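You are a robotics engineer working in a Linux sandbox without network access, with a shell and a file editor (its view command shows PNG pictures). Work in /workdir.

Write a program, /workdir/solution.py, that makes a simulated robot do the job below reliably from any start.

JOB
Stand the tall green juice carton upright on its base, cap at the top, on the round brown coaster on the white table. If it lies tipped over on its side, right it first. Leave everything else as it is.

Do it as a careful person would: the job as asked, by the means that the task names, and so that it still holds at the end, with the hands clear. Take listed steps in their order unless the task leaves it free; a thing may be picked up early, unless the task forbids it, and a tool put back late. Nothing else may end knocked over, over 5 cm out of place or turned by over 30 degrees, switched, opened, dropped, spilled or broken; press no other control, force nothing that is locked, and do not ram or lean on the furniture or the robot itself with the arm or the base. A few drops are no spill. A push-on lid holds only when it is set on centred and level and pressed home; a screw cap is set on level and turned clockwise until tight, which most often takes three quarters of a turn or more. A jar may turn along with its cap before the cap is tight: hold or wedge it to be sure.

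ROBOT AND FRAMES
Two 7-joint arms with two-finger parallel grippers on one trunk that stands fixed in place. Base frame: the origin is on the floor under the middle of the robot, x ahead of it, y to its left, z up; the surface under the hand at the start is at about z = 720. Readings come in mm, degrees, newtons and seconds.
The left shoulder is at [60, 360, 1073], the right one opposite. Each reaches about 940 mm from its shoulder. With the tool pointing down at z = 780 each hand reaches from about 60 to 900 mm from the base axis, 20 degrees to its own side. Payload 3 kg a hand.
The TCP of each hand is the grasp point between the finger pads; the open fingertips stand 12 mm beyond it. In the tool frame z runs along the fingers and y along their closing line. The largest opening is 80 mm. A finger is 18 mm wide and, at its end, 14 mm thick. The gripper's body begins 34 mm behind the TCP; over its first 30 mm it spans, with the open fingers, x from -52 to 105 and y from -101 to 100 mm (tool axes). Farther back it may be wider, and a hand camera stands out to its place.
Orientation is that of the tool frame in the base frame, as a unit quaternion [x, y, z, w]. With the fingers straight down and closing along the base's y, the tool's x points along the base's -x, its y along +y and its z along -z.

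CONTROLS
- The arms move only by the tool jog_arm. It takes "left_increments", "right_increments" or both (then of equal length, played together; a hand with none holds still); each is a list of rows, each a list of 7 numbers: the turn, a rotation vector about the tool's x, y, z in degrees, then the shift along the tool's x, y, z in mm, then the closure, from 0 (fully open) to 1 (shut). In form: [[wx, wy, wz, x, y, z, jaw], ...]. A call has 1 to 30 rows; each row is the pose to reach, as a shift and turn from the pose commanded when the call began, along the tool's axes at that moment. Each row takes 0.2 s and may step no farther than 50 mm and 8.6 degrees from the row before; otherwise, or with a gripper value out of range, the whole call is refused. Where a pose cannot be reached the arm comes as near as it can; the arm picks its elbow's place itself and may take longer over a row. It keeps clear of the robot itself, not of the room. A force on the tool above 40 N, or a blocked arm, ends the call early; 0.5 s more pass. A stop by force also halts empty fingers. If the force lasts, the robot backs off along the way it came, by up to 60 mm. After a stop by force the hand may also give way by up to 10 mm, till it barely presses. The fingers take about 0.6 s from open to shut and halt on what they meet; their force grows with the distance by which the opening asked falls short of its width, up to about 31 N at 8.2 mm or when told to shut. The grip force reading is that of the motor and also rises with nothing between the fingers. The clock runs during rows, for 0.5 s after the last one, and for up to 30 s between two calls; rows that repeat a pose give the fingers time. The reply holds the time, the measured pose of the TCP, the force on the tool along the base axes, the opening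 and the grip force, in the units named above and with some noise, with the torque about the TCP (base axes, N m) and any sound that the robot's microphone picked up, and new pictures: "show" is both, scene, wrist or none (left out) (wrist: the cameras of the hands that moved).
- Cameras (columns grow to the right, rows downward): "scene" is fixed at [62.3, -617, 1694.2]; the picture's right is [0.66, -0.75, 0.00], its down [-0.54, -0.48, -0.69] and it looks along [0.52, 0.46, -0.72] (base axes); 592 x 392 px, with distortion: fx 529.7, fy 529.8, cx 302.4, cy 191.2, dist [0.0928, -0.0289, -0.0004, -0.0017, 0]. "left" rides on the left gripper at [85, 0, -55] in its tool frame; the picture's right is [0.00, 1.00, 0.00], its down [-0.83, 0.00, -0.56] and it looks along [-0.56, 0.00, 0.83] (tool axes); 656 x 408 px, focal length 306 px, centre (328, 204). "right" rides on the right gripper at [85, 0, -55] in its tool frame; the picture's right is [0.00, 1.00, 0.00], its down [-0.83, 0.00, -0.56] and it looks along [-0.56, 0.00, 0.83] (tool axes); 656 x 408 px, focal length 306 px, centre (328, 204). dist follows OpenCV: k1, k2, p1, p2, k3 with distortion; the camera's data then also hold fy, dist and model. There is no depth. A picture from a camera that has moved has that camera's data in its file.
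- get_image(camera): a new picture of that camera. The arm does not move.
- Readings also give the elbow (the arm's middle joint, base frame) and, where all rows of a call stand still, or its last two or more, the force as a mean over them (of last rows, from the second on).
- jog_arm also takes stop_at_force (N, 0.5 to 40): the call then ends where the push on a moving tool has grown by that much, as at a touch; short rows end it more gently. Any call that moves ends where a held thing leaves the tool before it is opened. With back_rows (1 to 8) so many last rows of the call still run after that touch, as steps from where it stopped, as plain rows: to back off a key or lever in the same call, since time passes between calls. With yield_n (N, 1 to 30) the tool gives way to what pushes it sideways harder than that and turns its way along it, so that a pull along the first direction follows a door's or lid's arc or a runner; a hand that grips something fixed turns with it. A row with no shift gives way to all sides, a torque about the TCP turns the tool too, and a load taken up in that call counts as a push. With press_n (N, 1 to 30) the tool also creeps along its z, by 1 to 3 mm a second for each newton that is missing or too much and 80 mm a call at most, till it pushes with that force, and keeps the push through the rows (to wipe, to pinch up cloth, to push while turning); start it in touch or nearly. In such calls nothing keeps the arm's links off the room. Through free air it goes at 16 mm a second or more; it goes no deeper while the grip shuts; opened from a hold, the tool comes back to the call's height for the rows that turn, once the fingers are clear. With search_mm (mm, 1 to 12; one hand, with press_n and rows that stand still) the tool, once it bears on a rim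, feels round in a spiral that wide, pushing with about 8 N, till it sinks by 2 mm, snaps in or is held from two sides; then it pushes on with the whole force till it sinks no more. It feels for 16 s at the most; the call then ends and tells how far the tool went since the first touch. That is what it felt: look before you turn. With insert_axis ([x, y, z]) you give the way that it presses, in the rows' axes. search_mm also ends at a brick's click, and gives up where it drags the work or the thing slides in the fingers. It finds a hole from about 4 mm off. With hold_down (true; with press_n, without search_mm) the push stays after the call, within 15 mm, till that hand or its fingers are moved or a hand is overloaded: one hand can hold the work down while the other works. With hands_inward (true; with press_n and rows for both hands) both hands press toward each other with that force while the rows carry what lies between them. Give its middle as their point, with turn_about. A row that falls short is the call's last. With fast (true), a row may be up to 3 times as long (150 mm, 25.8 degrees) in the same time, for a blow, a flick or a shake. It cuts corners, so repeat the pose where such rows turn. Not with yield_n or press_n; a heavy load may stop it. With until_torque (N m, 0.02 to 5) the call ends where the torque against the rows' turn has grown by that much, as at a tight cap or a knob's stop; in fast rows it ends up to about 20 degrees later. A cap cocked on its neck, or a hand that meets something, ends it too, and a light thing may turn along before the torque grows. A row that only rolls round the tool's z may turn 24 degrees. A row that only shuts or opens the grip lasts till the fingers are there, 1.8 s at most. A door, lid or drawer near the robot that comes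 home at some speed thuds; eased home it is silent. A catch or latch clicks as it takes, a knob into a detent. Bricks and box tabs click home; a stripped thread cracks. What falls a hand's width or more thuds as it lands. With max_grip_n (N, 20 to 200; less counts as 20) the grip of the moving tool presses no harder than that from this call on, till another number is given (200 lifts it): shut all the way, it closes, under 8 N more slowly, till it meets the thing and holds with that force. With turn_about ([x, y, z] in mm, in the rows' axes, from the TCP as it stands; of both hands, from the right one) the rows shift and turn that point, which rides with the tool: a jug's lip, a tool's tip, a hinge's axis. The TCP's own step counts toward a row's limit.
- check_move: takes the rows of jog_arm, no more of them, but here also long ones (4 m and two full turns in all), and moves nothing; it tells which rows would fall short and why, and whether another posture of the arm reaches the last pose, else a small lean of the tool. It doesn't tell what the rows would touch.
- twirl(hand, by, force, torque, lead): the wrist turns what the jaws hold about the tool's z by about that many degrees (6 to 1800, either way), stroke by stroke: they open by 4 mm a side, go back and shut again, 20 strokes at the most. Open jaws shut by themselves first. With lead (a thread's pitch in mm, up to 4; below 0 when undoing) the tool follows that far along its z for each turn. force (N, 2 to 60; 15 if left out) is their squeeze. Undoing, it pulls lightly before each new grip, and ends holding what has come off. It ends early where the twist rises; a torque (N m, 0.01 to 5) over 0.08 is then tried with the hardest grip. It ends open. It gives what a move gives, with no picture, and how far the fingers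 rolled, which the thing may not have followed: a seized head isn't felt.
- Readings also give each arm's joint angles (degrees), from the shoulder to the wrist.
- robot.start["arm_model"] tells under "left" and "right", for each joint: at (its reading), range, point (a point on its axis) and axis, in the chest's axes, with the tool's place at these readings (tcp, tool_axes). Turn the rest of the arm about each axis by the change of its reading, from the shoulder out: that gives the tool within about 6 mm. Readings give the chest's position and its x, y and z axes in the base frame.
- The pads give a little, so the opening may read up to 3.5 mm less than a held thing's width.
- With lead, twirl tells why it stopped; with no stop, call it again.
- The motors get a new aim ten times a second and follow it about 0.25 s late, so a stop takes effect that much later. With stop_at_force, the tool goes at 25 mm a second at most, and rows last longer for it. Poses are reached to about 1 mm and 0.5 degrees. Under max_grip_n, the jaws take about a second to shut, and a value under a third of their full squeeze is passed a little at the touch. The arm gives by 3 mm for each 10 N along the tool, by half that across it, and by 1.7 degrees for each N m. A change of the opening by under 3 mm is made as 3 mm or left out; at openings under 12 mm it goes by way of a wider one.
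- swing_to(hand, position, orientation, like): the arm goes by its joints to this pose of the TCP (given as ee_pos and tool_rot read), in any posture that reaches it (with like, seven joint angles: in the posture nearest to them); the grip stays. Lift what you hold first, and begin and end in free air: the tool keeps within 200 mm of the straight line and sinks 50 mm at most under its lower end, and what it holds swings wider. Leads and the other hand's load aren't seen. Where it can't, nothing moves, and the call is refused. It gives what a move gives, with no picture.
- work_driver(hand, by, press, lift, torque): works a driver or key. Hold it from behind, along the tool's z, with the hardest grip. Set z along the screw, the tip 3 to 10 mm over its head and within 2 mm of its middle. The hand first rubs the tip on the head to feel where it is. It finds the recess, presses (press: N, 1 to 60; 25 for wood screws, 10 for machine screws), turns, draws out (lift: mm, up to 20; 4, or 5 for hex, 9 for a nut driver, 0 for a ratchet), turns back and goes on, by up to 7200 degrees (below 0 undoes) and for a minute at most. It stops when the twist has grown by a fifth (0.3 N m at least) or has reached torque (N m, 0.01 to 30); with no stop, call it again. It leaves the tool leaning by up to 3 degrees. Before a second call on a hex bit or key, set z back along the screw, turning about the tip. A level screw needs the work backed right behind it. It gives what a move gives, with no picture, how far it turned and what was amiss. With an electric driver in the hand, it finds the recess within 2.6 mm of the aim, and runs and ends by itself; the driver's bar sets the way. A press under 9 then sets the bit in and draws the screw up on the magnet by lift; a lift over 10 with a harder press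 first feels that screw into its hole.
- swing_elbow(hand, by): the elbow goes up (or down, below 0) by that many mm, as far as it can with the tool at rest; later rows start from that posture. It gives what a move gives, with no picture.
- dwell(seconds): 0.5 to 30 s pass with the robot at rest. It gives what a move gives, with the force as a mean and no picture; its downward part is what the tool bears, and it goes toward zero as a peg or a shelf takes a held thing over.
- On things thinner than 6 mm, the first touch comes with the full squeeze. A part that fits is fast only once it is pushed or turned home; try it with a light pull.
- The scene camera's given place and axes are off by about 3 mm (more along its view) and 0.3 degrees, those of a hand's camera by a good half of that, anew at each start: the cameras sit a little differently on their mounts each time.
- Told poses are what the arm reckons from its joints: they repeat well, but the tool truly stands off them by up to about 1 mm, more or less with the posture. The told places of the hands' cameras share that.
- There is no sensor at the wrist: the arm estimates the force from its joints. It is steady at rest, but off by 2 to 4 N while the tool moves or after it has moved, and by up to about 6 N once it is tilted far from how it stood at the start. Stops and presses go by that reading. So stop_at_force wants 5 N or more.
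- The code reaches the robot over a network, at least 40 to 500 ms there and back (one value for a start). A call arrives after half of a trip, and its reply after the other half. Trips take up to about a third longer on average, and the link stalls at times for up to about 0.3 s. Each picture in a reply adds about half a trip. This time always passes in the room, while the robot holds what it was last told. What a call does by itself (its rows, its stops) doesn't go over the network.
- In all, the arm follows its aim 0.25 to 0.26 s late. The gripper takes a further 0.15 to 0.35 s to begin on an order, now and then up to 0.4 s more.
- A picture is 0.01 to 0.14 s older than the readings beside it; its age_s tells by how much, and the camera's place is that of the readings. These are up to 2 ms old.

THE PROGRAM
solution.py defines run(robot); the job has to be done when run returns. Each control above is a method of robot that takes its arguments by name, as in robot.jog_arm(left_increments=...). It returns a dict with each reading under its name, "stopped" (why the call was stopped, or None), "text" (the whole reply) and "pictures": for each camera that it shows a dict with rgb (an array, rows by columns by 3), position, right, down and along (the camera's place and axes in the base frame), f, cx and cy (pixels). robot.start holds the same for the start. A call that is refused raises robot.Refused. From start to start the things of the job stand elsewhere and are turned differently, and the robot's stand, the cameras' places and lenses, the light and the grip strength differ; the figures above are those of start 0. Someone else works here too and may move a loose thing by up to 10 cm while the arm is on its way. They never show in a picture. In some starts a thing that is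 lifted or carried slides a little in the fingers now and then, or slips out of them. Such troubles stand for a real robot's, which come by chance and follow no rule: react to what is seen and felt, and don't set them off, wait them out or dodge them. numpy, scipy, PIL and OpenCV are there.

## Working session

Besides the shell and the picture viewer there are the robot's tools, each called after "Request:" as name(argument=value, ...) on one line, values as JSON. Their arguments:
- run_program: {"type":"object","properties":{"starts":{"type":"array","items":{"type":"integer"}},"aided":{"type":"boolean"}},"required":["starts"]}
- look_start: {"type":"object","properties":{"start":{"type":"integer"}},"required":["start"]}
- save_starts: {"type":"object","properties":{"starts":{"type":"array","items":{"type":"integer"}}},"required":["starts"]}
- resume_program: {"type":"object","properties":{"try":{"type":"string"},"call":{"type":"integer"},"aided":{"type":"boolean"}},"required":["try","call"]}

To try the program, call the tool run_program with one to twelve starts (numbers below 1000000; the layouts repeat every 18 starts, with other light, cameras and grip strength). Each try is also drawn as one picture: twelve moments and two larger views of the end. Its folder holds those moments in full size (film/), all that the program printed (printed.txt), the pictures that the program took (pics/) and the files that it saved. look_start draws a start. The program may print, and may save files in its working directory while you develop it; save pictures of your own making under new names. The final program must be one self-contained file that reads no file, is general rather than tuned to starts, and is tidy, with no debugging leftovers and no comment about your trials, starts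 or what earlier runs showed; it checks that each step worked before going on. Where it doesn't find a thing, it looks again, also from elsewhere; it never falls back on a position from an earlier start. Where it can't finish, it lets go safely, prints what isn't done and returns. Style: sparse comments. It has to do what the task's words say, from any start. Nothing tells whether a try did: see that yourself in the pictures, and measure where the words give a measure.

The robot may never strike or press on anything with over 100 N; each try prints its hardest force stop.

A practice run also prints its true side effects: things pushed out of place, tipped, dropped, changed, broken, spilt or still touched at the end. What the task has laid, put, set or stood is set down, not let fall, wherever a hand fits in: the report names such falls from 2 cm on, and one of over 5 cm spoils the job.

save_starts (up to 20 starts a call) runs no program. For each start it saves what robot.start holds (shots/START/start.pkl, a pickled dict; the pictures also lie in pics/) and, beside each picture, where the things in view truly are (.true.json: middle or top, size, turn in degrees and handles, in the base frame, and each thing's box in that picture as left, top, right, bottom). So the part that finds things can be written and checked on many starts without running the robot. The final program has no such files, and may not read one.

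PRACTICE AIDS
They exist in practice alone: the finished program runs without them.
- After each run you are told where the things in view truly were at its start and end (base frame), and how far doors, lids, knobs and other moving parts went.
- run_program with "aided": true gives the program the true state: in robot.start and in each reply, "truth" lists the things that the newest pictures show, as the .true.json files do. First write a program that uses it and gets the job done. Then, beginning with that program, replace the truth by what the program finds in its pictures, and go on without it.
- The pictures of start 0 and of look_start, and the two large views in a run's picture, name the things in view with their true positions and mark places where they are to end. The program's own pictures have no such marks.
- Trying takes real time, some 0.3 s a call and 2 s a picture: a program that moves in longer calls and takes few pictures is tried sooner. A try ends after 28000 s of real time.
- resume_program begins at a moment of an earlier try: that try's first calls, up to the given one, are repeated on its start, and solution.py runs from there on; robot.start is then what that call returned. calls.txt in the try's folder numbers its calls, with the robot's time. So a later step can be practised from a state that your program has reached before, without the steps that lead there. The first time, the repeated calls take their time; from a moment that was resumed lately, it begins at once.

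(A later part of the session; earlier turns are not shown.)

View /tmp/a.png

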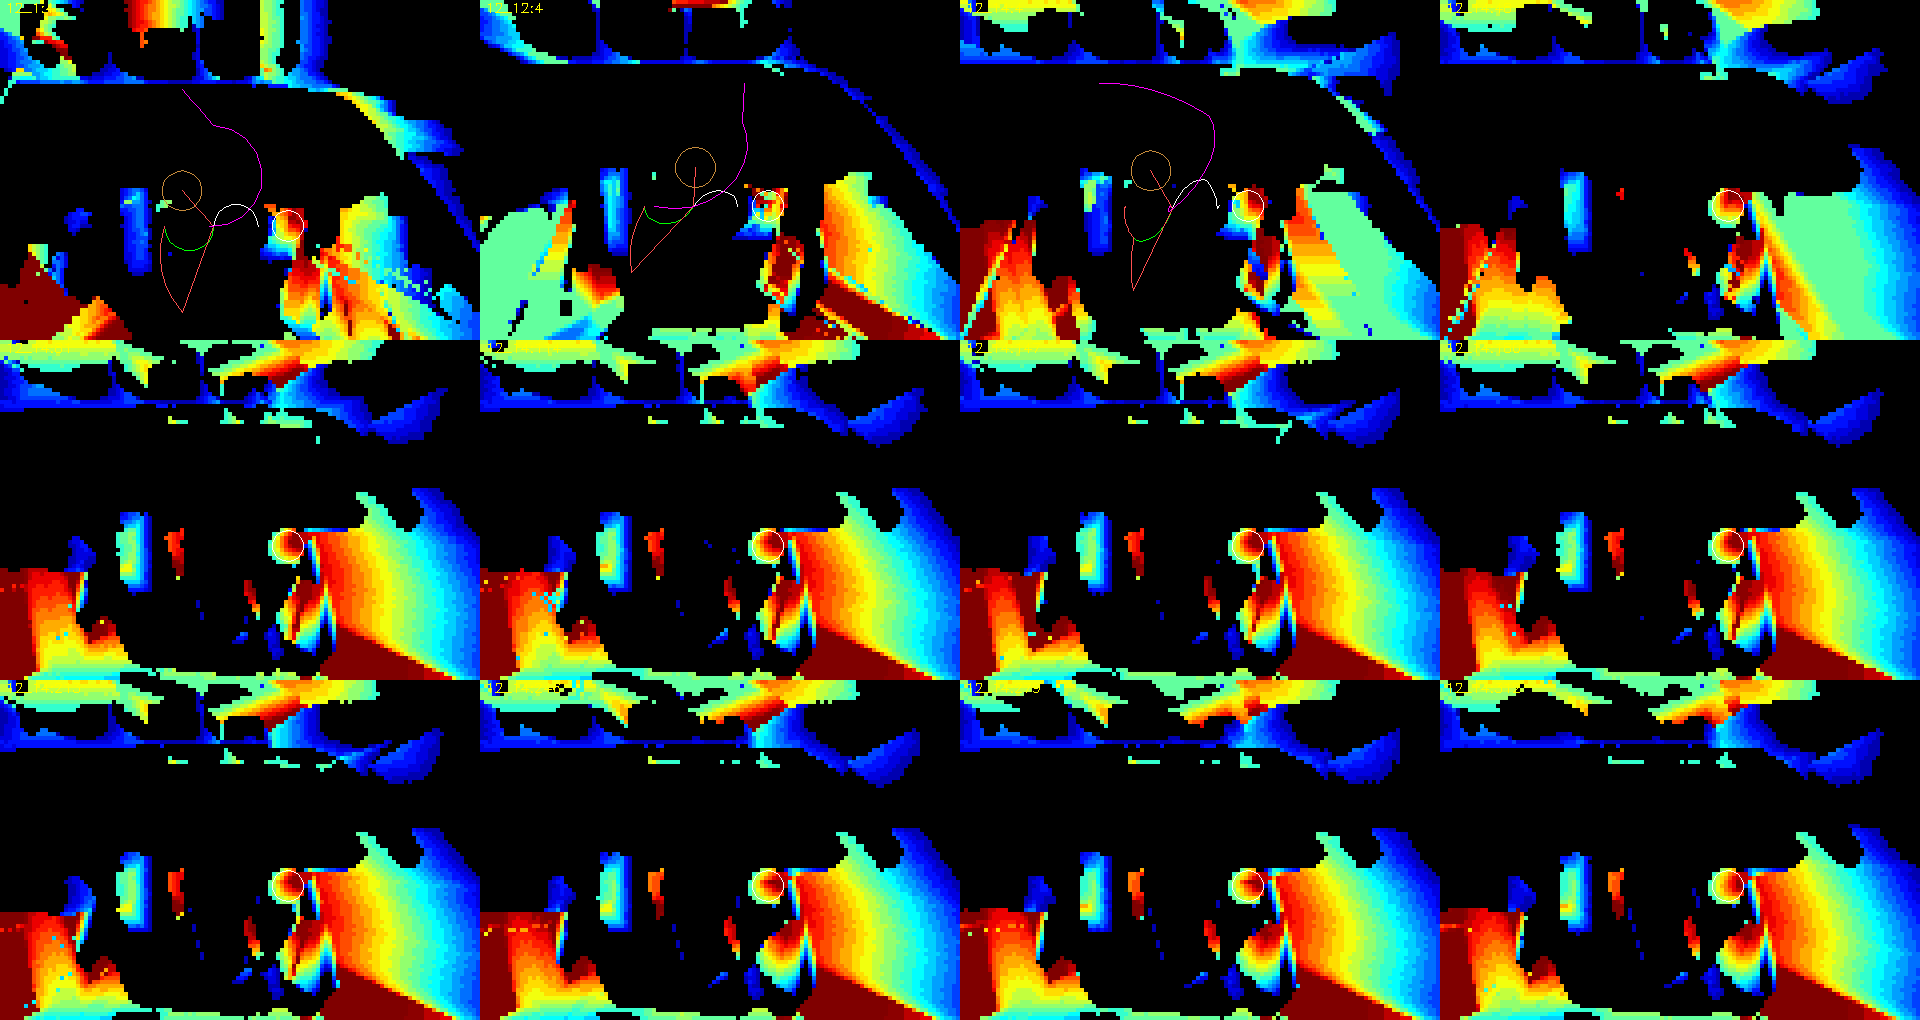

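```bash
cd /workdir && cut -c1-170 runs/012_start14/txt.txt | sed -n '1,62p' | grep -v "TRACK" | cut -c1-230; grep "check:" runs/012_start14/txt.txt | sed -n '2,4p' | cut -c1-260
```

```text
SURVEY [ 760.1 -118.9  754.7] [   1. -100.   -1.] (94, 33) ERR [0.1 0.6 0.7] 0.7 true [ 760.  -119.5  754. ] [   0. -100.    0.] coaster [ 672. -180.] [671.0, -180.0, 723
  #2 t6 l jog_a13 [ 657.   70. 1108.] q [ 18  16   7  93   5  66 -52] w 79.9 0.1 F [-1.7, -0.6, -1.8] 
  #3 t9 r jog_a11 [ 657. -370. 1108.] q [  6   6  -9 106  10  67 -82] w 79.9 0.1 F [-2.1, 0.3, -0.7] 
SURVEY [ 760.4 -118.1  755.2] [   1. -100.   -2.] (79, 25) ERR [0.4 1.4 1.2] 1.1 true [ 760.  -119.5  754. ] [   0. -100.    0.] coaster [ 672. -178.] [671.0, -180.0, 723
  #5 t22 l jog_a8 [ 626.   84. 1120.] q [ 16   9   8 102  10  63 -60] w 79.9 0.0 F [-1.9, 0.1, -1.1] 
  #6 check: every row is in reach
PLAN right d3.0 s11.0 lean0.0 cam 1.0 cost 11.2 [ 767.3 -123. ] head [-90. -90. -54. -18.  30.]
  #7 t24 r jog_a9 [ 761. -131.  900.] q [ 18  45  -1  77   2  58 -74] w 79.9 0.1 F [-2.8, -1.2, 1.1] 
  #9 t30 r jog_a8 [ 761. -130.  812.] q [ 20  52  -2  77   3  50 -74] w 79.9 0.0 F [-2.5, -1.3, 1.4] 
  #11 t34 r jog_a11 [ 759. -129.  758.] q [ 20  58  -2  75   2  46 -73] w 79.9 0.0 F [-1.2, 0.0, 1.3] 
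  #12 t36 r jog_a4 [ 759. -130.  758.] q [ 20  58  -2  75   2  46 -73] w 65.7 20.3 F [-1.0, 0.4, 1.2] 
HOLD [ 760. -119.  -90.    0.   30.] d2.4 s11.0 lean-0.3 (28, 0) True [ 672. -178.] ERR [0.1 1.  1.8] 0.3 true [ 759.  -119.5  754. ] [   0. -100.    0.]
  #14 t39 r jog_a5 [ 760. -130.  788.] q [ 20  55  -2  77   2  48 -73] w 65.7 20.6 F [0.2, -1.9, -9.2] 
HOLD [ 760. -119.  -90.    0.   30.] d3.1 s11.0 lean-0.6 (28, 1) True [ 672. -178.] ERR [-0.5  1.4  0.6] 0.5 true [ 760.  -120.5  784. ] [   0. -100.    0.]
  #16 t42 r jog_a5 [ 767. -134.  786.] q [ 20  57  -2  74   2  50 -73] w 65.7 19.9 F [-0.5, -0.8, -9.9] 
HOLD [ 767. -123.  -90.    0.   30.] d2.8 s10.9 lean-0.7 (30, 4) True [ 672. -178.] ERR [0.3 0.9 0.8] 0.2 true [ 767.  -123.5  783. ] [   1. -100.    0.]
  #18 t46 r jog_a8 [ 773. -134.  787.] q [  15   57    4   72   -4   50 -100] w 65.7 20.1 F [-0.3, 0.4, -9.4] stopped in row 8 (right hand): the force on the tool changed
HOLD [ 767. -123.  -90.    0.   30.] d8.6 s10.8 lean-0.4 (50, 0) True [ 670. -178.] ERR [0.1 1.  0.3] 0.2 true [ 767.3 -125.2  778. ] [ 50. -87.   0.]
  #20 t51 r jog_a14 [ 774. -133.  794.] q [  14   57    6   72   -6   51 -105] w 65.7 20.0 F [-2.3, -1.7, -7.6] 
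HOLD [ 767. -123.  -54.    0.   30.] d8.3 s10.9 lean-0.5 (33, 0) True [ 670. -180.] ERR [-0.3  0.4  0.9] 0.1 true [ 767.8 -123.6  784. ] [ 59. -81.   0.]
  #22 t55 r jog_a8 [ 772. -126.  847.] q [ 33  48 -14  87 -30  38 -91] w 65.7 19.7 F [-0.4, -0.1, -9.7] 
HOLD [ 767. -123.  -42.   30.   30.] d8.3 s10.9 lean-0.5 ('NONE', [(11, 9), (1, 17), (2, 26), (8, 14), (10, 0)]) False [ 672. -178.] ERR [-0.9  1.   2.5] 15.4 true [ 768.
  #24 t58 r jog_a8 [ 766. -123.  876.] q [ 57  51 -41  96 -66  24 -56] w 65.7 19.5 F [-3.2, 0.1, -9.1] 
HOLD [ 767. -123.  -30.   60.   30.] d7.2 s9.5 lean15.8 (21, 6) True [ 672. -178.] ERR [-0.4 -0.1  6.2] 3.2 true [ 770.1 -124.5  859.6] [ 16. -10.  98.]
  #26 t63 r jog_a12 [ 761. -121.  871.] q [ 70  64 -58  97 -94  16 -20] w 65.7 19.8 F [-1.9, 0.0, -9.0] 
HOLD [ 767. -123.  -18.   90.   30.] d8.7 s15.9 lean17.9 (21, 4) True [ 672. -178.] ERR [ 0.2  0.3 -0.6] 1.2 true [ 769.3 -124.1  855.5] [ -5.   2. 100.]
  #28 t68 r jog_a9 [ 711. -152.  877.] q [  68   47  -49  113 -163   31   25] w 65.7 19.9 F [-1.9, 0.9, -8.1] 
HOLD [ 720. -150.    6.   90.   30.] d8.7 s13.8 lean19.0 (37, 1) True [ 672. -178.] ERR [ 0.5 -0.4  1.6] 0.2 true [ 719.1 -150.   861.5] [ -3.  -1. 100.]
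  #30 t70 r jog_a9 [ 709. -152.  875.] q [  49   36  -30  114 -164   34    8] w 65.7 20.1 F [-2.8, 0.1, -10.7] 
HOLD [ 720. -150.    6.   90.   30.] d8.9 s13.6 lean19.0 (38, 1) True [ 672. -178.] ERR [0.7 0.7 1.4] 0.0 true [ 717.  -152.   859.5] [  0.   0. 100.]
  #32 t72 r jog_a9 [ 708. -154.  875.] q [  43   34  -24  115 -164   36    4] w 65.7 20.1 F [-2.1, -1.0, -9.8] 
HOLD [ 720. -150.    6.   90.   30.] d9.0 s13.8 lean19.0 (38, 1) True [ 672. -178.] ERR [0.7 0.1 1.7] 0.1 true [ 716.  -153.   859.5] [  0.   0. 100.]
  #34 t75 r jog_a9 [ 707. -153.  875.] q [  27   31   -8  116 -164   38   -5] w 65.7 19.6 F [-0.9, -0.6, -9.8] 
  #35 t76 r jog_a4 [ 707. -154.  875.] q [  27   31   -8  116 -164   38   -5] w 65.7 20.0 F [-1.5, -0.2, -10.2] 
  #36 t83 r jog_a30 [ 707. -153.  852.] q [  26   34   -6  115 -164   40   -5] w 65.7 19.9 F [-2.3, 0.3, -6.9] stopped in row 28 (right hand): the force on the tool chang
  #37 t84 r jog_a1 [ 707. -153.  852.] q [  26   34   -6  115 -164   40   -5] w 65.7 19.8 F [-3.0, 0.8, -5.5] 
  #38 t84 r jog_a1 [ 707. -154.  852.] q [  26   34   -6  115 -164   40   -5] w 65.7 19.9 F [-2.7, 0.7, -2.0] 
  #39 t87 r jog_a4 [ 707. -154.  852.] q [  26   34   -6  115 -164   40   -5] w 79.7 0.1 F [-2.5, 1.3, 2.5]  heard: thud
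  #40 t89 r jog_a8 [ 618. -166.  882.] q [  28   20   -6  135 -162   46   -6] w 79.7 0.1 F [-1.7, 0.9, 0.6] 
  #41 t91 r jog_a3 [ 581. -172.  956.] q [  28    4   -6  142 -159   39  -12] w 79.7 0.0 F [-0.9, 2.0, 1.9] 
  #42 t92 r jog_a4 [ 581. -172.  956.] q [  28    5   -6  142 -159   39  -11] w 79.7 0.0 F [-1.7, 1.6, 1.9] 
  #43 t99 r jog_a30 [ 488. -326. 1091.] q [ 15 -16  -8 131  -6  74 -16] w 79.7 0.1 F [-1.0, -1.5, 0.2] 
  #44 t100 r jog_a4 [ 474. -350. 1090.] q [ 10 -25  -8 141  -4  64   4] w 79.7 0.1 F [-0.9, -1.1, 1.1] 
SURVEY [ 854.6 -115.8  754.8] [96. 27. -1.] (50, 26) ERR [-1.   1.6  0.8] 0.6 true [ 855.7 -117.4  754. ] [96. 26.  0.] coaster [ 672. -178.] [671.0, -180.0, 723.0]
  #46 t105 l jog_a10 [ 705.   74. 1108.] q [ 18  25   6  80   4  70 -53] w 79.9 0.1 F [-1.9, 1.9, -1.7] 
  #47 t108 r jog_a10 [ 704. -367. 1108.] q [ 10  15 -15  94  13  70 -84] w 79.7 0.2 F [0.1, -1.0, -1.1] 
SURVEY [ 856.5 -117.   755.3] [97. 26. -1.] (89, 32) ERR [0.8 0.5 1.3] 0.5 true [ 855.7 -117.4  754. ] [96. 26.  0.] coaster [ 672. -178.] [671.0, -180.0, 723.0]
  #49 t121 l jog_a8 [ 728.  140. 1128.] q [  6  27  10  74  12  78 -87] w 79.9 0.0 F [-3.3, -0.2, -0.3] 
  #50 check: right hand would fall short: row 9, 10, 11, 12, 13, 14, 15 (row 9: the arm is stretched; short by 39.0 mm and 13.0 degrees; another posture of the arm reache
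  #51 t124 l jog_a12 [ 718.   83. 1119.] q [ 12  29  11  72   6  77 -80] w 79.9 0.1 F [-2.0, -0.4, 1.1] 
  #52 check: right hand would fall short: row 9, 10, 11, 12, 13, 14, 15 (row 9: the arm is stretched; short by 39.0 mm and 13.0 degrees; another posture of the arm reache
  #53 t127 l jog_a12 [ 718.   84. 1120.] q [ 12  29  11  72   6  77 -80] w 79.9 0.0 F [-1.2, 1.3, -2.8] 
  #54 check: right hand would fall short: row 9, 10, 11, 12, 13, 14, 15 (row 9: the arm is stretched; short by 39.0 mm and 13.0 degrees; another posture of the arm reache
  #55 t130 l jog_a12 [ 729.  140. 1127.] q [  6  27  11  74  11  78 -87] w 79.9 0.0 F [-1.6, 1.7, -1.9] 
  #56 check: right hand would fall short: row 9, 10, 11, 12, 13, 14, 15 (row 9: the arm is stretched; short by 39.0 mm and 13.0 degrees; another posture of the arm reache
  #57 t134 l jog_a12 [ 727.  141. 1126.] q [  5  27  12  75  11  77 -86] w 79.9 0.0 F [-2.1, 1.5, -2.2] 
  #58 check: right hand would fall short: row 9, 10, 11, 12, 13, 14, 15, 16, 17, 18, 19, 20, 21, 22 (row 9: the arm is stretched; short by 20.0 mm and 3.0 degrees; anothe
  #59 t137 l jog_a12 [ 718.   83. 1120.] q [ 11  30  12  71   6  77 -80] w 79.9 0.0 F [-3.5, 1.2, -0.8] 
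  #60 check: right hand would fall short: row 9, 10, 11, 12, 13, 14, 30 (row 9: the arm is stretched; short by 39.0 mm and 13.0 degrees; no clear posture reaches the last
  #61 t140 l jog_a12 [ 729.  140. 1127.] q [  7  27   9  75  12  77 -87] w 79.9 0.1 F [-0.3, -0.2, -0.7] 
  #50 check: right hand would fall short: row 9, 10, 11, 12, 13, 14, 15 (row 9: the arm is stretched; short by 39.0 mm and 13.0 degrees; another posture of the arm reaches the last pose)
  #52 check: right hand would fall short: row 9, 10, 11, 12, 13, 14, 15 (row 9: the arm is stretched; short by 39.0 mm and 13.0 degrees; another posture of the arm reaches the last pose)
  #54 check: right hand would fall short: row 9, 10, 11, 12, 13, 14, 15 (row 9: the arm is stretched; short by 39.0 mm and 13.0 degrees; another posture of the arm reaches the last pose)
```

View /workdir/runs/012_start14/film.png

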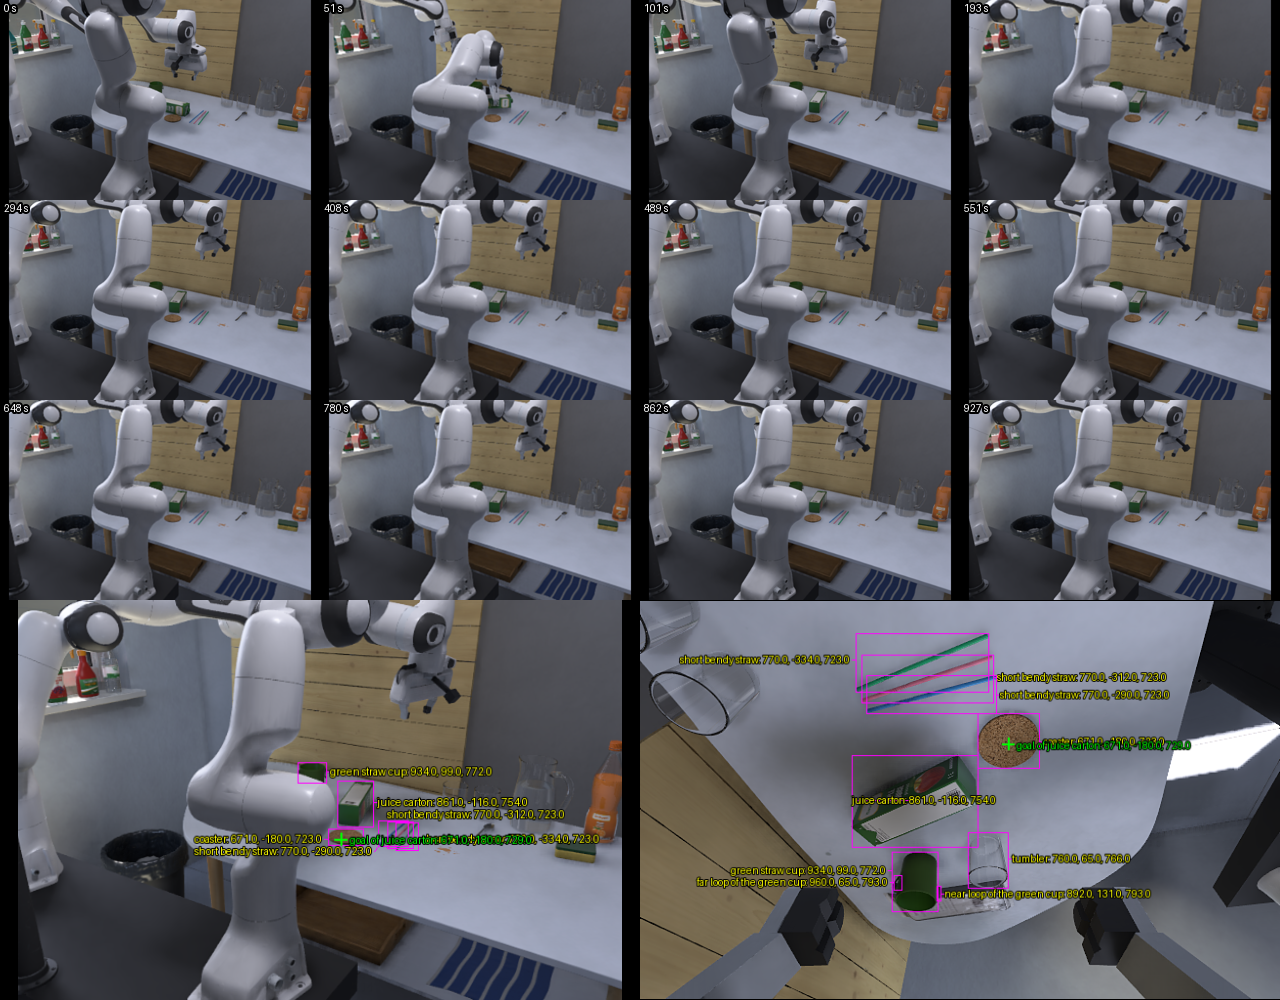

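```bash
cd /workdir/dev; wc -l p*.py; cat p1_geometry.py p2_vision.py
```

```text
  164 p1_geometry.py
  329 p2_vision.py
  191 p3_plan.py
  336 p4_job.py
 1020 total
"""Stand the green juice carton upright on the round brown coaster.

One hand takes the carton across its middle, swings it upright and sets it down, while the
other hand's camera watches. Lengths are in mm and angles in degrees, in the base frame.
"""
from collections import Counter, namedtuple
from contextlib import suppress
from itertools import product

import cv2
import numpy as np
from scipy import ndimage
from scipy.spatial.transform import Rotation

TABLE = 720.0
UP = np.array([0.0, 0.0, 1.0])
WORK_AREA = np.array([[250.0, -650.0], [1100.0, 550.0]])

# The carton's frame lies in the middle of its body, with z toward the cap. Its sides bulge.
HALF_LENGTH, HALF_EDGE, HALF_WIDTH, CAP_HEIGHT = 111.0, 32.4, 34.0, 11.0
COASTER_RADIUS, COASTER_HEIGHT = 50.0, 6.0


# ---------------------------------------------------------------- geometry

class Pose(namedtuple("Pose", "p R")):
    """A position and a rotation matrix, or equally shaped arrays of them."""

    def __matmul__(self, other):
        return Pose(self.p + (self.R @ other.p[..., None])[..., 0], self.R @ other.R)

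    def inverse(self):
        return Pose(-self.R.T @ self.p, self.R.T)

    def place(self, points):
        return points @ np.swapaxes(self.R, -1, -2) + self.p[..., None, :]

    def shifted(self, by):
        return Pose(self.p + by, self.R)

    def gap(self, other):
        angle = np.linalg.norm(rotation_vector(self.R.T @ other.R))
        return np.array([np.linalg.norm(other.p - self.p), angle])


def stacked(poses):
    return Pose(*map(np.array, zip(*poses)))


def listed(poses):
    return [Pose(p, R) for p, R in zip(*poses)]


def unit(v):
    return v / np.linalg.norm(v, axis=-1, keepdims=True)


def rotation(vector):
    return Rotation.from_rotvec(vector, degrees=True).as_matrix()


def rotation_vector(R):
    return Rotation.from_matrix(R).as_rotvec(degrees=True)


def frame(x, z):
    y = unit(np.cross(z, x))
    return np.stack([np.cross(y, unit(z)), y, unit(z)], axis=-1)


def bearing(angle):
    angle = np.radians(angle)
    return np.stack([np.cos(angle), np.sin(angle), 0 * angle], axis=-1)


def heading_of(pose):
    return np.degrees(np.arctan2(pose.R[0, 1], -pose.R[1, 1]))


def between(start, end, steps, yaw=0.0):
    """Even steps to the end pose, of whose turn the given part is made about the vertical."""
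    shares = np.arange(1, steps + 1)[:, None] / steps
    rest = rotation_vector(start.R.T @ rotation(-yaw * UP) @ end.R)
    return listed((start.p + shares * (end.p - start.p), rotation(shares * yaw * UP) @ start.R @ rotation(shares * rest)))


def ways_round(start, end, steps):
    """The two ways to a pose: turning left and turning right about the vertical."""
    yaw = (heading_of(end) - heading_of(start)) % 360
    return [between(start, end, steps, way) for way in (yaw, yaw - 360)]


def ramp(value, low, high):
    return np.clip((value - low) / (high - low), 0.0, 1.0)


FINGER_SPHERES = 8


def hand_spheres(width):
    """Spheres (x, y, z, radius) round fingers, palm, camera and wrist, in the tool frame."""
    fingers = [(0, side * (width / 2 + out), z, radius) for side in (-1, 1)
               for out, z, radius in ((7, 3, 13), (11, -9, 13), (15, -21, 14), (17, -33, 15))]
    palm = [(0, y, -66, 30) for y in range(-78, 79, 26)]
    rest = [(85, 0, -55, 22), (50, 0, -80, 16), (-60, 0, -130, 42)]
    wrist = [(0, 0, z, 50) for z in (-125, -170, -210, -250)]
    return np.array(fingers + palm + rest + wrist, float)


class Kinematics:
    """An arm's model, worked for many postures at once."""

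    def __init__(self, start, side):
        model = start["arm_model"][side]
        origin, chest = np.array(start["chest position"]), np.array(start["chest axes"])
        self.home = np.array(model["at"], float)
        self.low, self.high = np.array(model["range"], float).T
        self.points = np.array(model["point"]) @ chest + origin
        self.axes = unit(np.array(model["axis"]) @ chest)
        tool_axes = np.array(model["tool_axes"]) @ chest
        self.tool = Pose(np.array(model["tcp"]) @ chest + origin, frame(tool_axes[0], tool_axes[2]))

    def forward(self, q):
        R, t = np.tile(np.eye(3), (len(q), 1, 1)), np.zeros((len(q), 3))
        points, axes = [], []
        for point, axis, angle in zip(self.points, self.axes, np.radians(q - self.home).T):
            points.append(R @ point + t)
            axes.append(R @ axis)
            K = np.cross(np.eye(3), axis)
            R = R @ (np.eye(3) + np.sin(angle)[:, None, None] * K + (1 - np.cos(angle))[:, None, None] * (K @ K))
            t = points[-1] - R @ point
        return R @ self.tool.p + t, R @ self.tool.R, np.stack(points, 1), np.stack(axes, 1)

    def inverse(self, q, goals, rounds):
        """The least joint motion from q to the goals, and by how much each is missed."""
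        for done in range(rounds + 1):
            p, R, points, axes = self.forward(q)
            turn = Rotation.from_matrix(goals.R @ R.transpose(0, 2, 1)).as_rotvec()
            error = np.hstack([goals.p - p, 200 * turn])
            if done == rounds:
                return q, np.linalg.norm(error, axis=1)
            J = np.concatenate([np.cross(axes, p[:, None] - points), 200 * axes], axis=2)
            step = J @ np.linalg.solve(J.transpose(0, 2, 1) @ J + 150 * np.eye(6), error[..., None])
            step = np.degrees(step[..., 0])
            step /= np.maximum(1, np.abs(step).max(axis=1, keepdims=True) / 20)
            q = np.clip(q + step, self.low + 2, self.high - 2)

    def spheres(self, q, width=80.0):
        """Spheres round the whole arm, the fingers' first."""
        p, R, points, axes = self.forward(q.reshape(-1, 7))
        hand = hand_spheres(width)
        shoulder, elbow, wrist = points[:, 1], points[:, 3], points[:, 5]
        links = [shoulder - 150 * UP] + [shoulder + t * (elbow - shoulder) for t in (0, 0.3, 0.65)]
        links += [elbow + t * (wrist - elbow) for t in (0, 0.25, 0.5, 0.75)]
        links += [wrist + out * axes[:, 5] for out in (-70, 0, 70)]
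        centres = np.concatenate([Pose(p, R).place(hand[:, :3]), np.stack(links, 1)], axis=1)
        radii = np.r_[hand[:, 3], 100, 120, 80, 80, 115, 85, 85, 85, 58, 60, 58]
        return np.dstack([centres, np.tile(radii, (len(p), 1))]).reshape(*q.shape[:-1], -1, 4)

    def strain(self, q):
        """Grows near joint limits, a stretched elbow and a straight wrist, where the arm may flip."""
        margin = np.minimum(q - self.low, self.high - q)
        return (ramp(margin, 14, 2) ** 2).sum(-1) + ramp(q[..., 3], 50, 25) ** 2 + 2 * ramp(q[..., 5], 25, -5) ** 2


# ---------------------------------------------------------------- pictures

FAR = 1e4
BALL = unit(np.array([d for d in product((-1.0, 0.0, 1.0), repeat=3) if any(d)]))
CORNERS = np.array(list(product((-1, 1), repeat=3))) * [HALF_WIDTH, HALF_WIDTH, HALF_LENGTH]
SIDES = np.array([[1.0, 0, 0], [0, 1, 0], [-1, 0, 0], [0, -1, 0]])


def white_of(rgb):
    """The colour of the white table, which fills most of a picture."""
    pixels = rgb.reshape(-1, 3)[::7].astype(float) + 1
    level = pixels.mean(1)
    pale = (level >= np.median(level)) & (np.ptp(pixels, axis=1) < 0.35 * level)
    return np.median(pixels[pale] if pale.any() else pixels, axis=0)


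class View:
    """A picture as a pinhole camera sees it, with colour maps and the depth of what blocks it."""

    def __init__(self, picture, white, spheres, slack):
        self.origin = np.array(picture["position"], float)
        self.axes = np.array([picture["right"], picture["down"], picture["along"]], float)
        self.f, self.slack = picture["f"], slack
        self.centre = np.array([picture["cx"], picture["cy"]], float)
        rgb = np.ascontiguousarray(picture["rgb"])
        if picture.get("dist") is not None:
            lens, pinhole = (np.array([[self.f, 0, self.centre[0]], [0, fy, self.centre[1]], [0, 0, 1]])
                             for fy in (picture.get("fy", self.f), self.f))
            rgb = cv2.undistort(rgb, lens, np.array(picture["dist"], float), None, pinhole)
        self.size = np.array(rgb.shape[1::-1])
        self.colour = np.log(cv2.GaussianBlur(rgb / white * white.mean(), (0, 0), 0.8) + 6).astype(np.float32)
        r, g, b = self.colour.transpose(2, 0, 1)
        self.light = np.exp(self.colour.mean(2)) / np.float32(white.mean())
        self.green = ramp(np.minimum(g - r, g - b + 0.02), 0.05, 0.2) * ramp(b - r, -0.22, -0.1)
        self.red = ramp(r - g, 0.3, 0.5) * ramp(g - b, 0.25, 0.12)
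        r, g, b = cv2.GaussianBlur(self.colour, (0, 0), 1.2).transpose(2, 0, 1)
        self.brown = ramp(r - g, 0.08, 0.15) * ramp(r - g, 0.55, 0.42) * ramp(g - b, 0.12, 0.22)
        self.blocked = np.full(rgb.shape[:2], FAR, np.float32)
        for x, y, z, radius in spheres:
            self.block(BALL * radius * 1.05 + [x, y, z])

    def project(self, points):
        local = (points - self.origin) @ self.axes.T
        depth = local[..., 2]
        return self.centre + self.f * local[..., :2] / np.maximum(depth, 1.0)[..., None], depth

    def outline(self, points):
        pixels, depth = self.project(points)
        mask = np.zeros(self.blocked.shape, np.uint8)
        if (depth > 10).sum() > 2:
            cv2.fillConvexPoly(mask, cv2.convexHull(pixels[depth > 10].round().astype(np.int32)), 1)
        return mask > 0

    def block(self, points):
        mask = self.outline(points)
        self.blocked[mask] = np.minimum(self.blocked[mask], self.project(points.mean(0))[1])

    def at(self, image, pixels):
        column, row = np.moveaxis(np.clip(pixels.round(), 0, self.size - 1).astype(int), -1, 0)
        return image[row, column]

    def shows(self, pixels, depth):
        inside = ((pixels >= 2) & (pixels < self.size - 3)).all(-1)
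        return inside & (depth > 15) & (self.at(self.blocked, pixels) > depth + 10)

    def sample(self, image, points):
        pixels, depth = self.project(points)
        return self.at(image, pixels), self.shows(pixels, depth)


MIRROR_SHIFTS = np.arange(-40, 41)


def finger_symmetry(view):
    """How well the open fingers mirror each other, for each shift of the mirrored picture."""
    slope = cv2.Sobel(view.colour.mean(2), cv2.CV_32F, 1, 0) * (view.blocked < FAR)
    rows, columns = np.nonzero(slope[:, :int(view.centre[0])] > 0.3)
    mirrored = np.clip(int(round(2 * view.centre[0])) - columns + MIRROR_SHIFTS[:, None], 0, view.size[0] - 1)
    return (slope[rows, columns] * np.maximum(-slope[rows, mirrored], 0)).sum(1)


def smooth_at(image, pixels):
    return cv2.remap(image, pixels.astype(np.float32), None, cv2.INTER_LINEAR, borderMode=cv2.BORDER_REPLICATE)


# ---------------------------------------------------------------- the carton

def carton_edges():
    """Points along the carton's edges and bulges: place, direction and both faces' normals."""
    rows = []
    for side in SIDES:
        across = np.cross(UP, side)
        lean = (HALF_WIDTH - HALF_EDGE) / HALF_EDGE
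        for z in np.linspace(-0.92, 0.92, 17) * HALF_LENGTH:
            rows.append((HALF_EDGE * (side + across) + z * UP, UP, side + lean * across, across + lean * side))
            if abs(z) < 0.75 * HALF_LENGTH:
                rows.append((HALF_WIDTH * side + z * UP, UP, side + lean * across, side - lean * across))
        for end, t in product((-UP, UP), np.linspace(-0.8, 0.8, 8)):
            rows.append((HALF_EDGE * (side + t * across) + HALF_LENGTH * end, across, side, end))
    return np.array(rows).transpose(1, 0, 2)


def carton_margins():
    """Points on the margins of the four sides, which are green all round, and their normals."""
    rows = []
    for side in SIDES:
        across, face = np.cross(UP, side) * (HALF_EDGE - 2), side * HALF_EDGE
        rows += [(face + t * across + z * UP, side) for t, z in product((-1, 1), np.linspace(-107, 107, 8))]
        rows += [(face + t * across + z * UP, side) for t, z in product((-0.4, 0.4), (-108, 108))]
    return np.array(rows).transpose(1, 0, 2)


EDGES, MARGINS = carton_edges(), carton_margins()
GRAZING = 0.2  # a side seen flatter than this mirrors the room

# How far a guess may be off, along and about the carton's axes.
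LYING = (2.5, 30, 30, 20, 1.5, 5)
FLAT = (0.5, 30, 30, 20, 0.3, 0.7)
STANDING = (30, 30, 3.5, 1.5, 1.5, 25)
KNOWN = (0.7, 8, 1.5, 1.5, 0.5, 1)


def held_spread(carton):
    """Between the fingers the carton can pivot, and slide downward."""
    return 3 + 7 * abs(carton.R[2, 0]), 1, 1.5 + 7 * abs(carton.R[2, 2]), 1, 12, 1


def is_upright(carton):
    return abs(carton.R[2, 2]) > 0.7


def lowest(carton):
    return carton.place(CORNERS)[:, 2].min()


def match_outline(view, carton, reach):
    """The edge found within reach of each visible point of the outline, and how sure it is.

    Where the green margin is too thin to show its colour, it still shows as a dark line.
    """
    points = carton.place(EDGES[0])
    tangent, first, second = EDGES[1:] @ carton.R.T
    sight = unit(view.origin - points)
    pixels, depth = view.project(points)
    facing = np.sort([(first * sight).sum(1), (second * sight).sum(1)], axis=0)
    keep = (facing[0] < 0) & (facing[1] > GRAZING) & view.shows(pixels, depth)
    if not keep.any():
        return np.zeros((0, 3)), np.zeros((0, 3)), np.zeros(0), np.zeros(0)
    points, pixels, depth = points[keep], pixels[keep], depth[keep]
    outward = unit(np.cross(tangent[keep], sight[keep]))
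    outward *= np.sign((outward * (first + second)[keep]).sum(1))[:, None]
    across = unit((outward @ view.axes.T)[:, :2])
    per_mm = ((view.project(points + 0.1 * outward)[0] - pixels) * across).sum(1) / 0.1
    offsets = np.linspace(-reach, reach, 61)
    line = pixels[:, None] + (per_mm[:, None] * offsets)[..., None] * across[:, None]
    span = (np.maximum(1.5, 0.5 * per_mm)[:, None] * across)[:, None]
    fading = smooth_at(view.green, line - span) - smooth_at(view.green, line + span)
    rise = smooth_at(view.light, line + span / 2) - smooth_at(view.light, line - span / 2)
    fall = smooth_at(view.light, line - 2.5 * span) - smooth_at(view.light, line - span / 2)
    green_edge, dark_line = fading > 0.2, (rise > 0.025) & (fall > 0.02)
    score = np.where(green_edge, fading * (0.1 + np.abs(rise)), 0) + np.where(dark_line, 0.15 * rise, 0)
    score *= (1 - 0.4 * (offsets / reach) ** 2) * view.shows(line + span, depth[:, None])
    best, rows = score.argmax(1), np.arange(len(points))
    found = (score[rows, best] > 0) & (best > 0) & (best < len(offsets) - 1)
    return points, outward, offsets[best], found * np.where(green_edge[rows, best], 1.0, 0.5)


Fit = namedtuple("Fit", "pose hits misses")


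def fit_carton(views, guess, spread):
    """Fits the outline in all views, each of which may be shifted a little."""
    sigma = np.r_[spread, np.repeat([view.slack for view in views], 3)]
    state = np.zeros(len(sigma))

    def posed(view=None):
        shift = 0 if view is None else state[6 + 3 * view:9 + 3 * view]
        return (guess @ Pose(state[:3], rotation(state[3:6]))).shifted(shift)

    for reach in (18, 14, 10, 7, 5, 4, 4):
        matches = []
        for i, view in enumerate(views):
            points, outward, offset, sure = match_outline(view, posed(i), reach)
            J = np.zeros((len(points), len(state)))
            J[:, :3] = outward @ guess.R
            J[:, 3:6] = np.radians(np.cross(points - posed(i).p, outward) @ guess.R)
            J[:, 6 + 3 * i:9 + 3 * i] = outward
            matches.append((J, offset, sure, 0.5 + np.linalg.norm(points - view.origin, axis=1) / view.f))
        J, offset, sure, noise = map(np.concatenate, zip(*matches))
        step = np.zeros(len(state))
        for tolerance in (reach / 2, reach / 3, reach / 5, reach / 5):
            weighted = J.T * (sure / noise / (1 + ((offset - J @ step) / tolerance) ** 2)) ** 2
            step = np.linalg.solve(weighted @ J + np.diag(sigma ** -2.0), weighted @ offset - state / sigma ** 2)
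        state += step
    sure = sure * (np.abs(offset - J @ step) < 1.0 + noise)
    return Fit(posed(), int((sure == 1).sum()), int((sure == 0).sum()))


def best_fit(views, guesses, spread=None, least=12):
    """The best supported fit, with a slight preference for the earlier guesses."""
    fits = [fit_carton(views, guess, spread or (STANDING if is_upright(guess) else LYING)) for guess in guesses]
    fits = [fit for fit in fits if fit.hits >= max(least, 1.5 * fit.misses)]
    return fits[np.argmax([fit.hits - fit.misses - 2 * i for i, fit in enumerate(fits)])].pose if fits else None


def resting_fit(views, guess):
    """Fits a carton at rest. One that lies is taken as flat on the table unless it is seen to be propped up."""
    carton = best_fit(views, [guess])
    if carton is None or is_upright(carton):
        return carton
    flat = Pose(np.r_[carton.p[:2], TABLE + HALF_WIDTH], frame(UP, carton.R[:, 2] * [1, 1, 0]))
    level, propped = fit_carton(views, flat, FLAT), fit_carton(views, carton, KNOWN)
    return level.pose if (carton.gap(flat) < (5, 4)).all() and level.hits > 0.85 * propped.hits else carton


def cap_evidence(views, carton):
    """Positive if the cap is at +z: the apple is printed near the base, cap and folded ears lie opposite."""
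    def contrast(view, image, patch):
        (one, seen), (other, seen_too) = (view.sample(image, carton.place(patch * [1, 1, end])) for end in (1, -1))
        return ((one - other) * (seen & seen_too)).mean()

    total = 0.0
    cap = np.array(list(product((-9, 0, 9), (-9, 0, 9), (HALF_LENGTH + 7, HALF_LENGTH + 10))))
    for view in views:
        for side in SIDES:
            if unit(view.origin - carton.p - carton.R @ side * HALF_WIDTH) @ carton.R @ side > 0.15:
                face, across = side * HALF_WIDTH, np.cross(UP, side)
                apple = np.array([face + t * across + z * UP for t, z in product((-12, 0, 12), (-70, -55, -40))])
                ear = np.array([face + t * across + z * UP for t, z in product((-5, 0, 5), (92, 97))])
                total += 2 * contrast(view, view.red, apple) + 0.7 * contrast(view, view.green, ear)
        if abs(unit(view.origin - carton.p) @ carton.R[:, 2]) < 0.45:
            total += 0.7 * contrast(view, view.green, cap)
    return total


def likely_poses(views, count=8):
    """Lying and standing poses whose margins fall on green."""
    grid = np.array(list(product(*(np.arange(low, high, 12.0) for low, high in WORK_AREA.T))))
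    distances = [cv2.distanceTransform((view.green < 0.5).astype(np.uint8), cv2.DIST_L2, 3) for view in views]

    def nearness(points, normals, scale):
        total = 0.0
        for view, distance in zip(views, distances):
            pixels, depth = view.project(points)
            seen = view.shows(pixels, depth) & (((view.origin - points) * normals).sum(-1) >= 0)
            total = total + seen * (2 * np.exp(-(view.at(distance, pixels) * depth / view.f / scale) ** 2) - 1)
        return total

    lying = [frame(UP, bearing(yaw)) for yaw in range(0, 180, 9)]
    standing = [frame(bearing(yaw), UP) for yaw in range(0, 90, 18)]
    scored = []
    for turns, height in ((lying, HALF_WIDTH), (standing, HALF_LENGTH + 3)):
        centres = np.c_[grid, np.full(len(grid), TABLE + height)]
        centres = centres[nearness(centres, 0, 45) > 0]
        for R in turns if len(centres) else ():
            points, normals = MARGINS @ R.T
            score = nearness(centres[:, None] + points, normals, 8).sum(1)
            scored += [(score[i], Pose(centres[i], R)) for i in np.argsort(-score)[:12]]
    chosen = []
    for _, pose in sorted(scored, key=lambda entry: -entry[0]):
        if len(chosen) < count and all((pose.gap(other) > (20, 12)).any() for other in chosen):
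            chosen.append(pose)
    return chosen


def find_carton(views, last_seen=None):
    guesses = [last_seen] if last_seen and abs(lowest(last_seen) - TABLE) < 12 else []
    carton = best_fit(views, guesses + likely_poses(views), least=30)
    evidence = cap_evidence(views, carton) if carton else 0.0
    if abs(evidence) < 0.4:
        return None
    return carton if evidence > 0 else Pose(carton.p, carton.R * [1, -1, -1])


# ---------------------------------------------------------------- the coaster and the rest of the table

def table_grid(step, height):
    x, y = np.meshgrid(*(np.arange(low, high, step) for low, high in WORK_AREA.T), indexing="ij")
    return np.stack([x, y, np.full(x.shape, TABLE + height)], axis=-1)


def find_coaster(views, carton):
    """The middle of a brown disc of the coaster's size, which may be partly hidden."""
    grid = table_grid(2.0, COASTER_HEIGHT / 2)
    radius = np.hypot(*np.mgrid[-33:34, -33:34]) * 2.0 - COASTER_RADIUS
    inside, around = (ring / ring.sum() for ring in ((radius < -1) & (radius > -14), (radius > 1) & (radius < 14)))
    total = np.zeros(grid.shape[:2])
    for view in views:
        brown, seen = view.sample(view.brown, grid)
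        if carton is not None:
            seen &= ~view.sample(view.outline(carton.place(CORNERS)), grid)[0]
        score = cv2.filter2D((2.0 * brown - 1) * seen, -1, inside) - 2 * cv2.filter2D(1.0 * brown * seen, -1, around)
        total += np.maximum(score, -0.1) / max(view.slack, 2.0) * 2.0
    peak = np.unravel_index(total.argmax(), total.shape)
    return grid[peak] * [1, 1, 0] + UP * (TABLE + COASTER_HEIGHT) if total[peak] > 0.2 else None


class Clutter:
    """Distances to the other things on the table, which fill what every picture shows as busy."""

    STEP, LAYERS = 10.0, 26

    def __init__(self, views, carton, coaster):
        grid = np.stack([table_grid(self.STEP, layer * self.STEP) for layer in range(self.LAYERS)], axis=2)
        votes, free = np.zeros(grid.shape[:3], int), np.zeros(grid.shape[:3], bool)
        for view in views:
            hidden = ndimage.binary_dilation(view.outline(carton.place(CORNERS * 1.12)) | (view.blocked < FAR), iterations=6)
            rim = coaster + bearing(np.arange(0, 360, 20)) * (COASTER_RADIUS + 8)
            known = hidden | ndimage.binary_dilation(view.outline(rim), iterations=6)
            detail = cv2.GaussianBlur(view.colour, (0, 0), 1.0) - cv2.GaussianBlur(view.colour, (0, 0), 2.5)
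            contrast = np.abs(detail.mean(2)) * ~known
            edges = ndimage.binary_dilation(contrast > 0.018, np.ones((3, 3)), 25, contrast > 0.009)
            size = int(80 * view.f / np.linalg.norm(view.origin - carton.p)) | 1
            disc = cv2.getStructuringElement(cv2.MORPH_ELLIPSE, (size, size))
            busy, seen = view.sample(cv2.morphologyEx(edges.astype(np.uint8), cv2.MORPH_CLOSE, disc) > 0, grid)
            seen &= ~view.sample(hidden, grid)[0]
            votes += seen & busy
            free |= seen & ~busy
        votes[free] = 0
        solid = votes >= np.where(grid[..., 2] < TABLE + 100, 1, 2)
        solid[..., :7] |= (votes[..., 7:9] >= 2).all(axis=2, keepdims=True)  # the foot of a glass hardly shows
        self.taken = np.logical_and.accumulate(solid, axis=2)
        self.distance = ndimage.distance_transform_edt(~self.taken) * self.STEP

    def room(self, points):
        cells = np.round((points - [*WORK_AREA[0], TABLE]) / self.STEP).astype(int)
        inside = np.clip(cells, 0, np.array(self.distance.shape) - 1)
        return self.distance[tuple(np.moveaxis(inside, -1, 0))] + np.linalg.norm(cells - inside, axis=-1) * self.STEP
```

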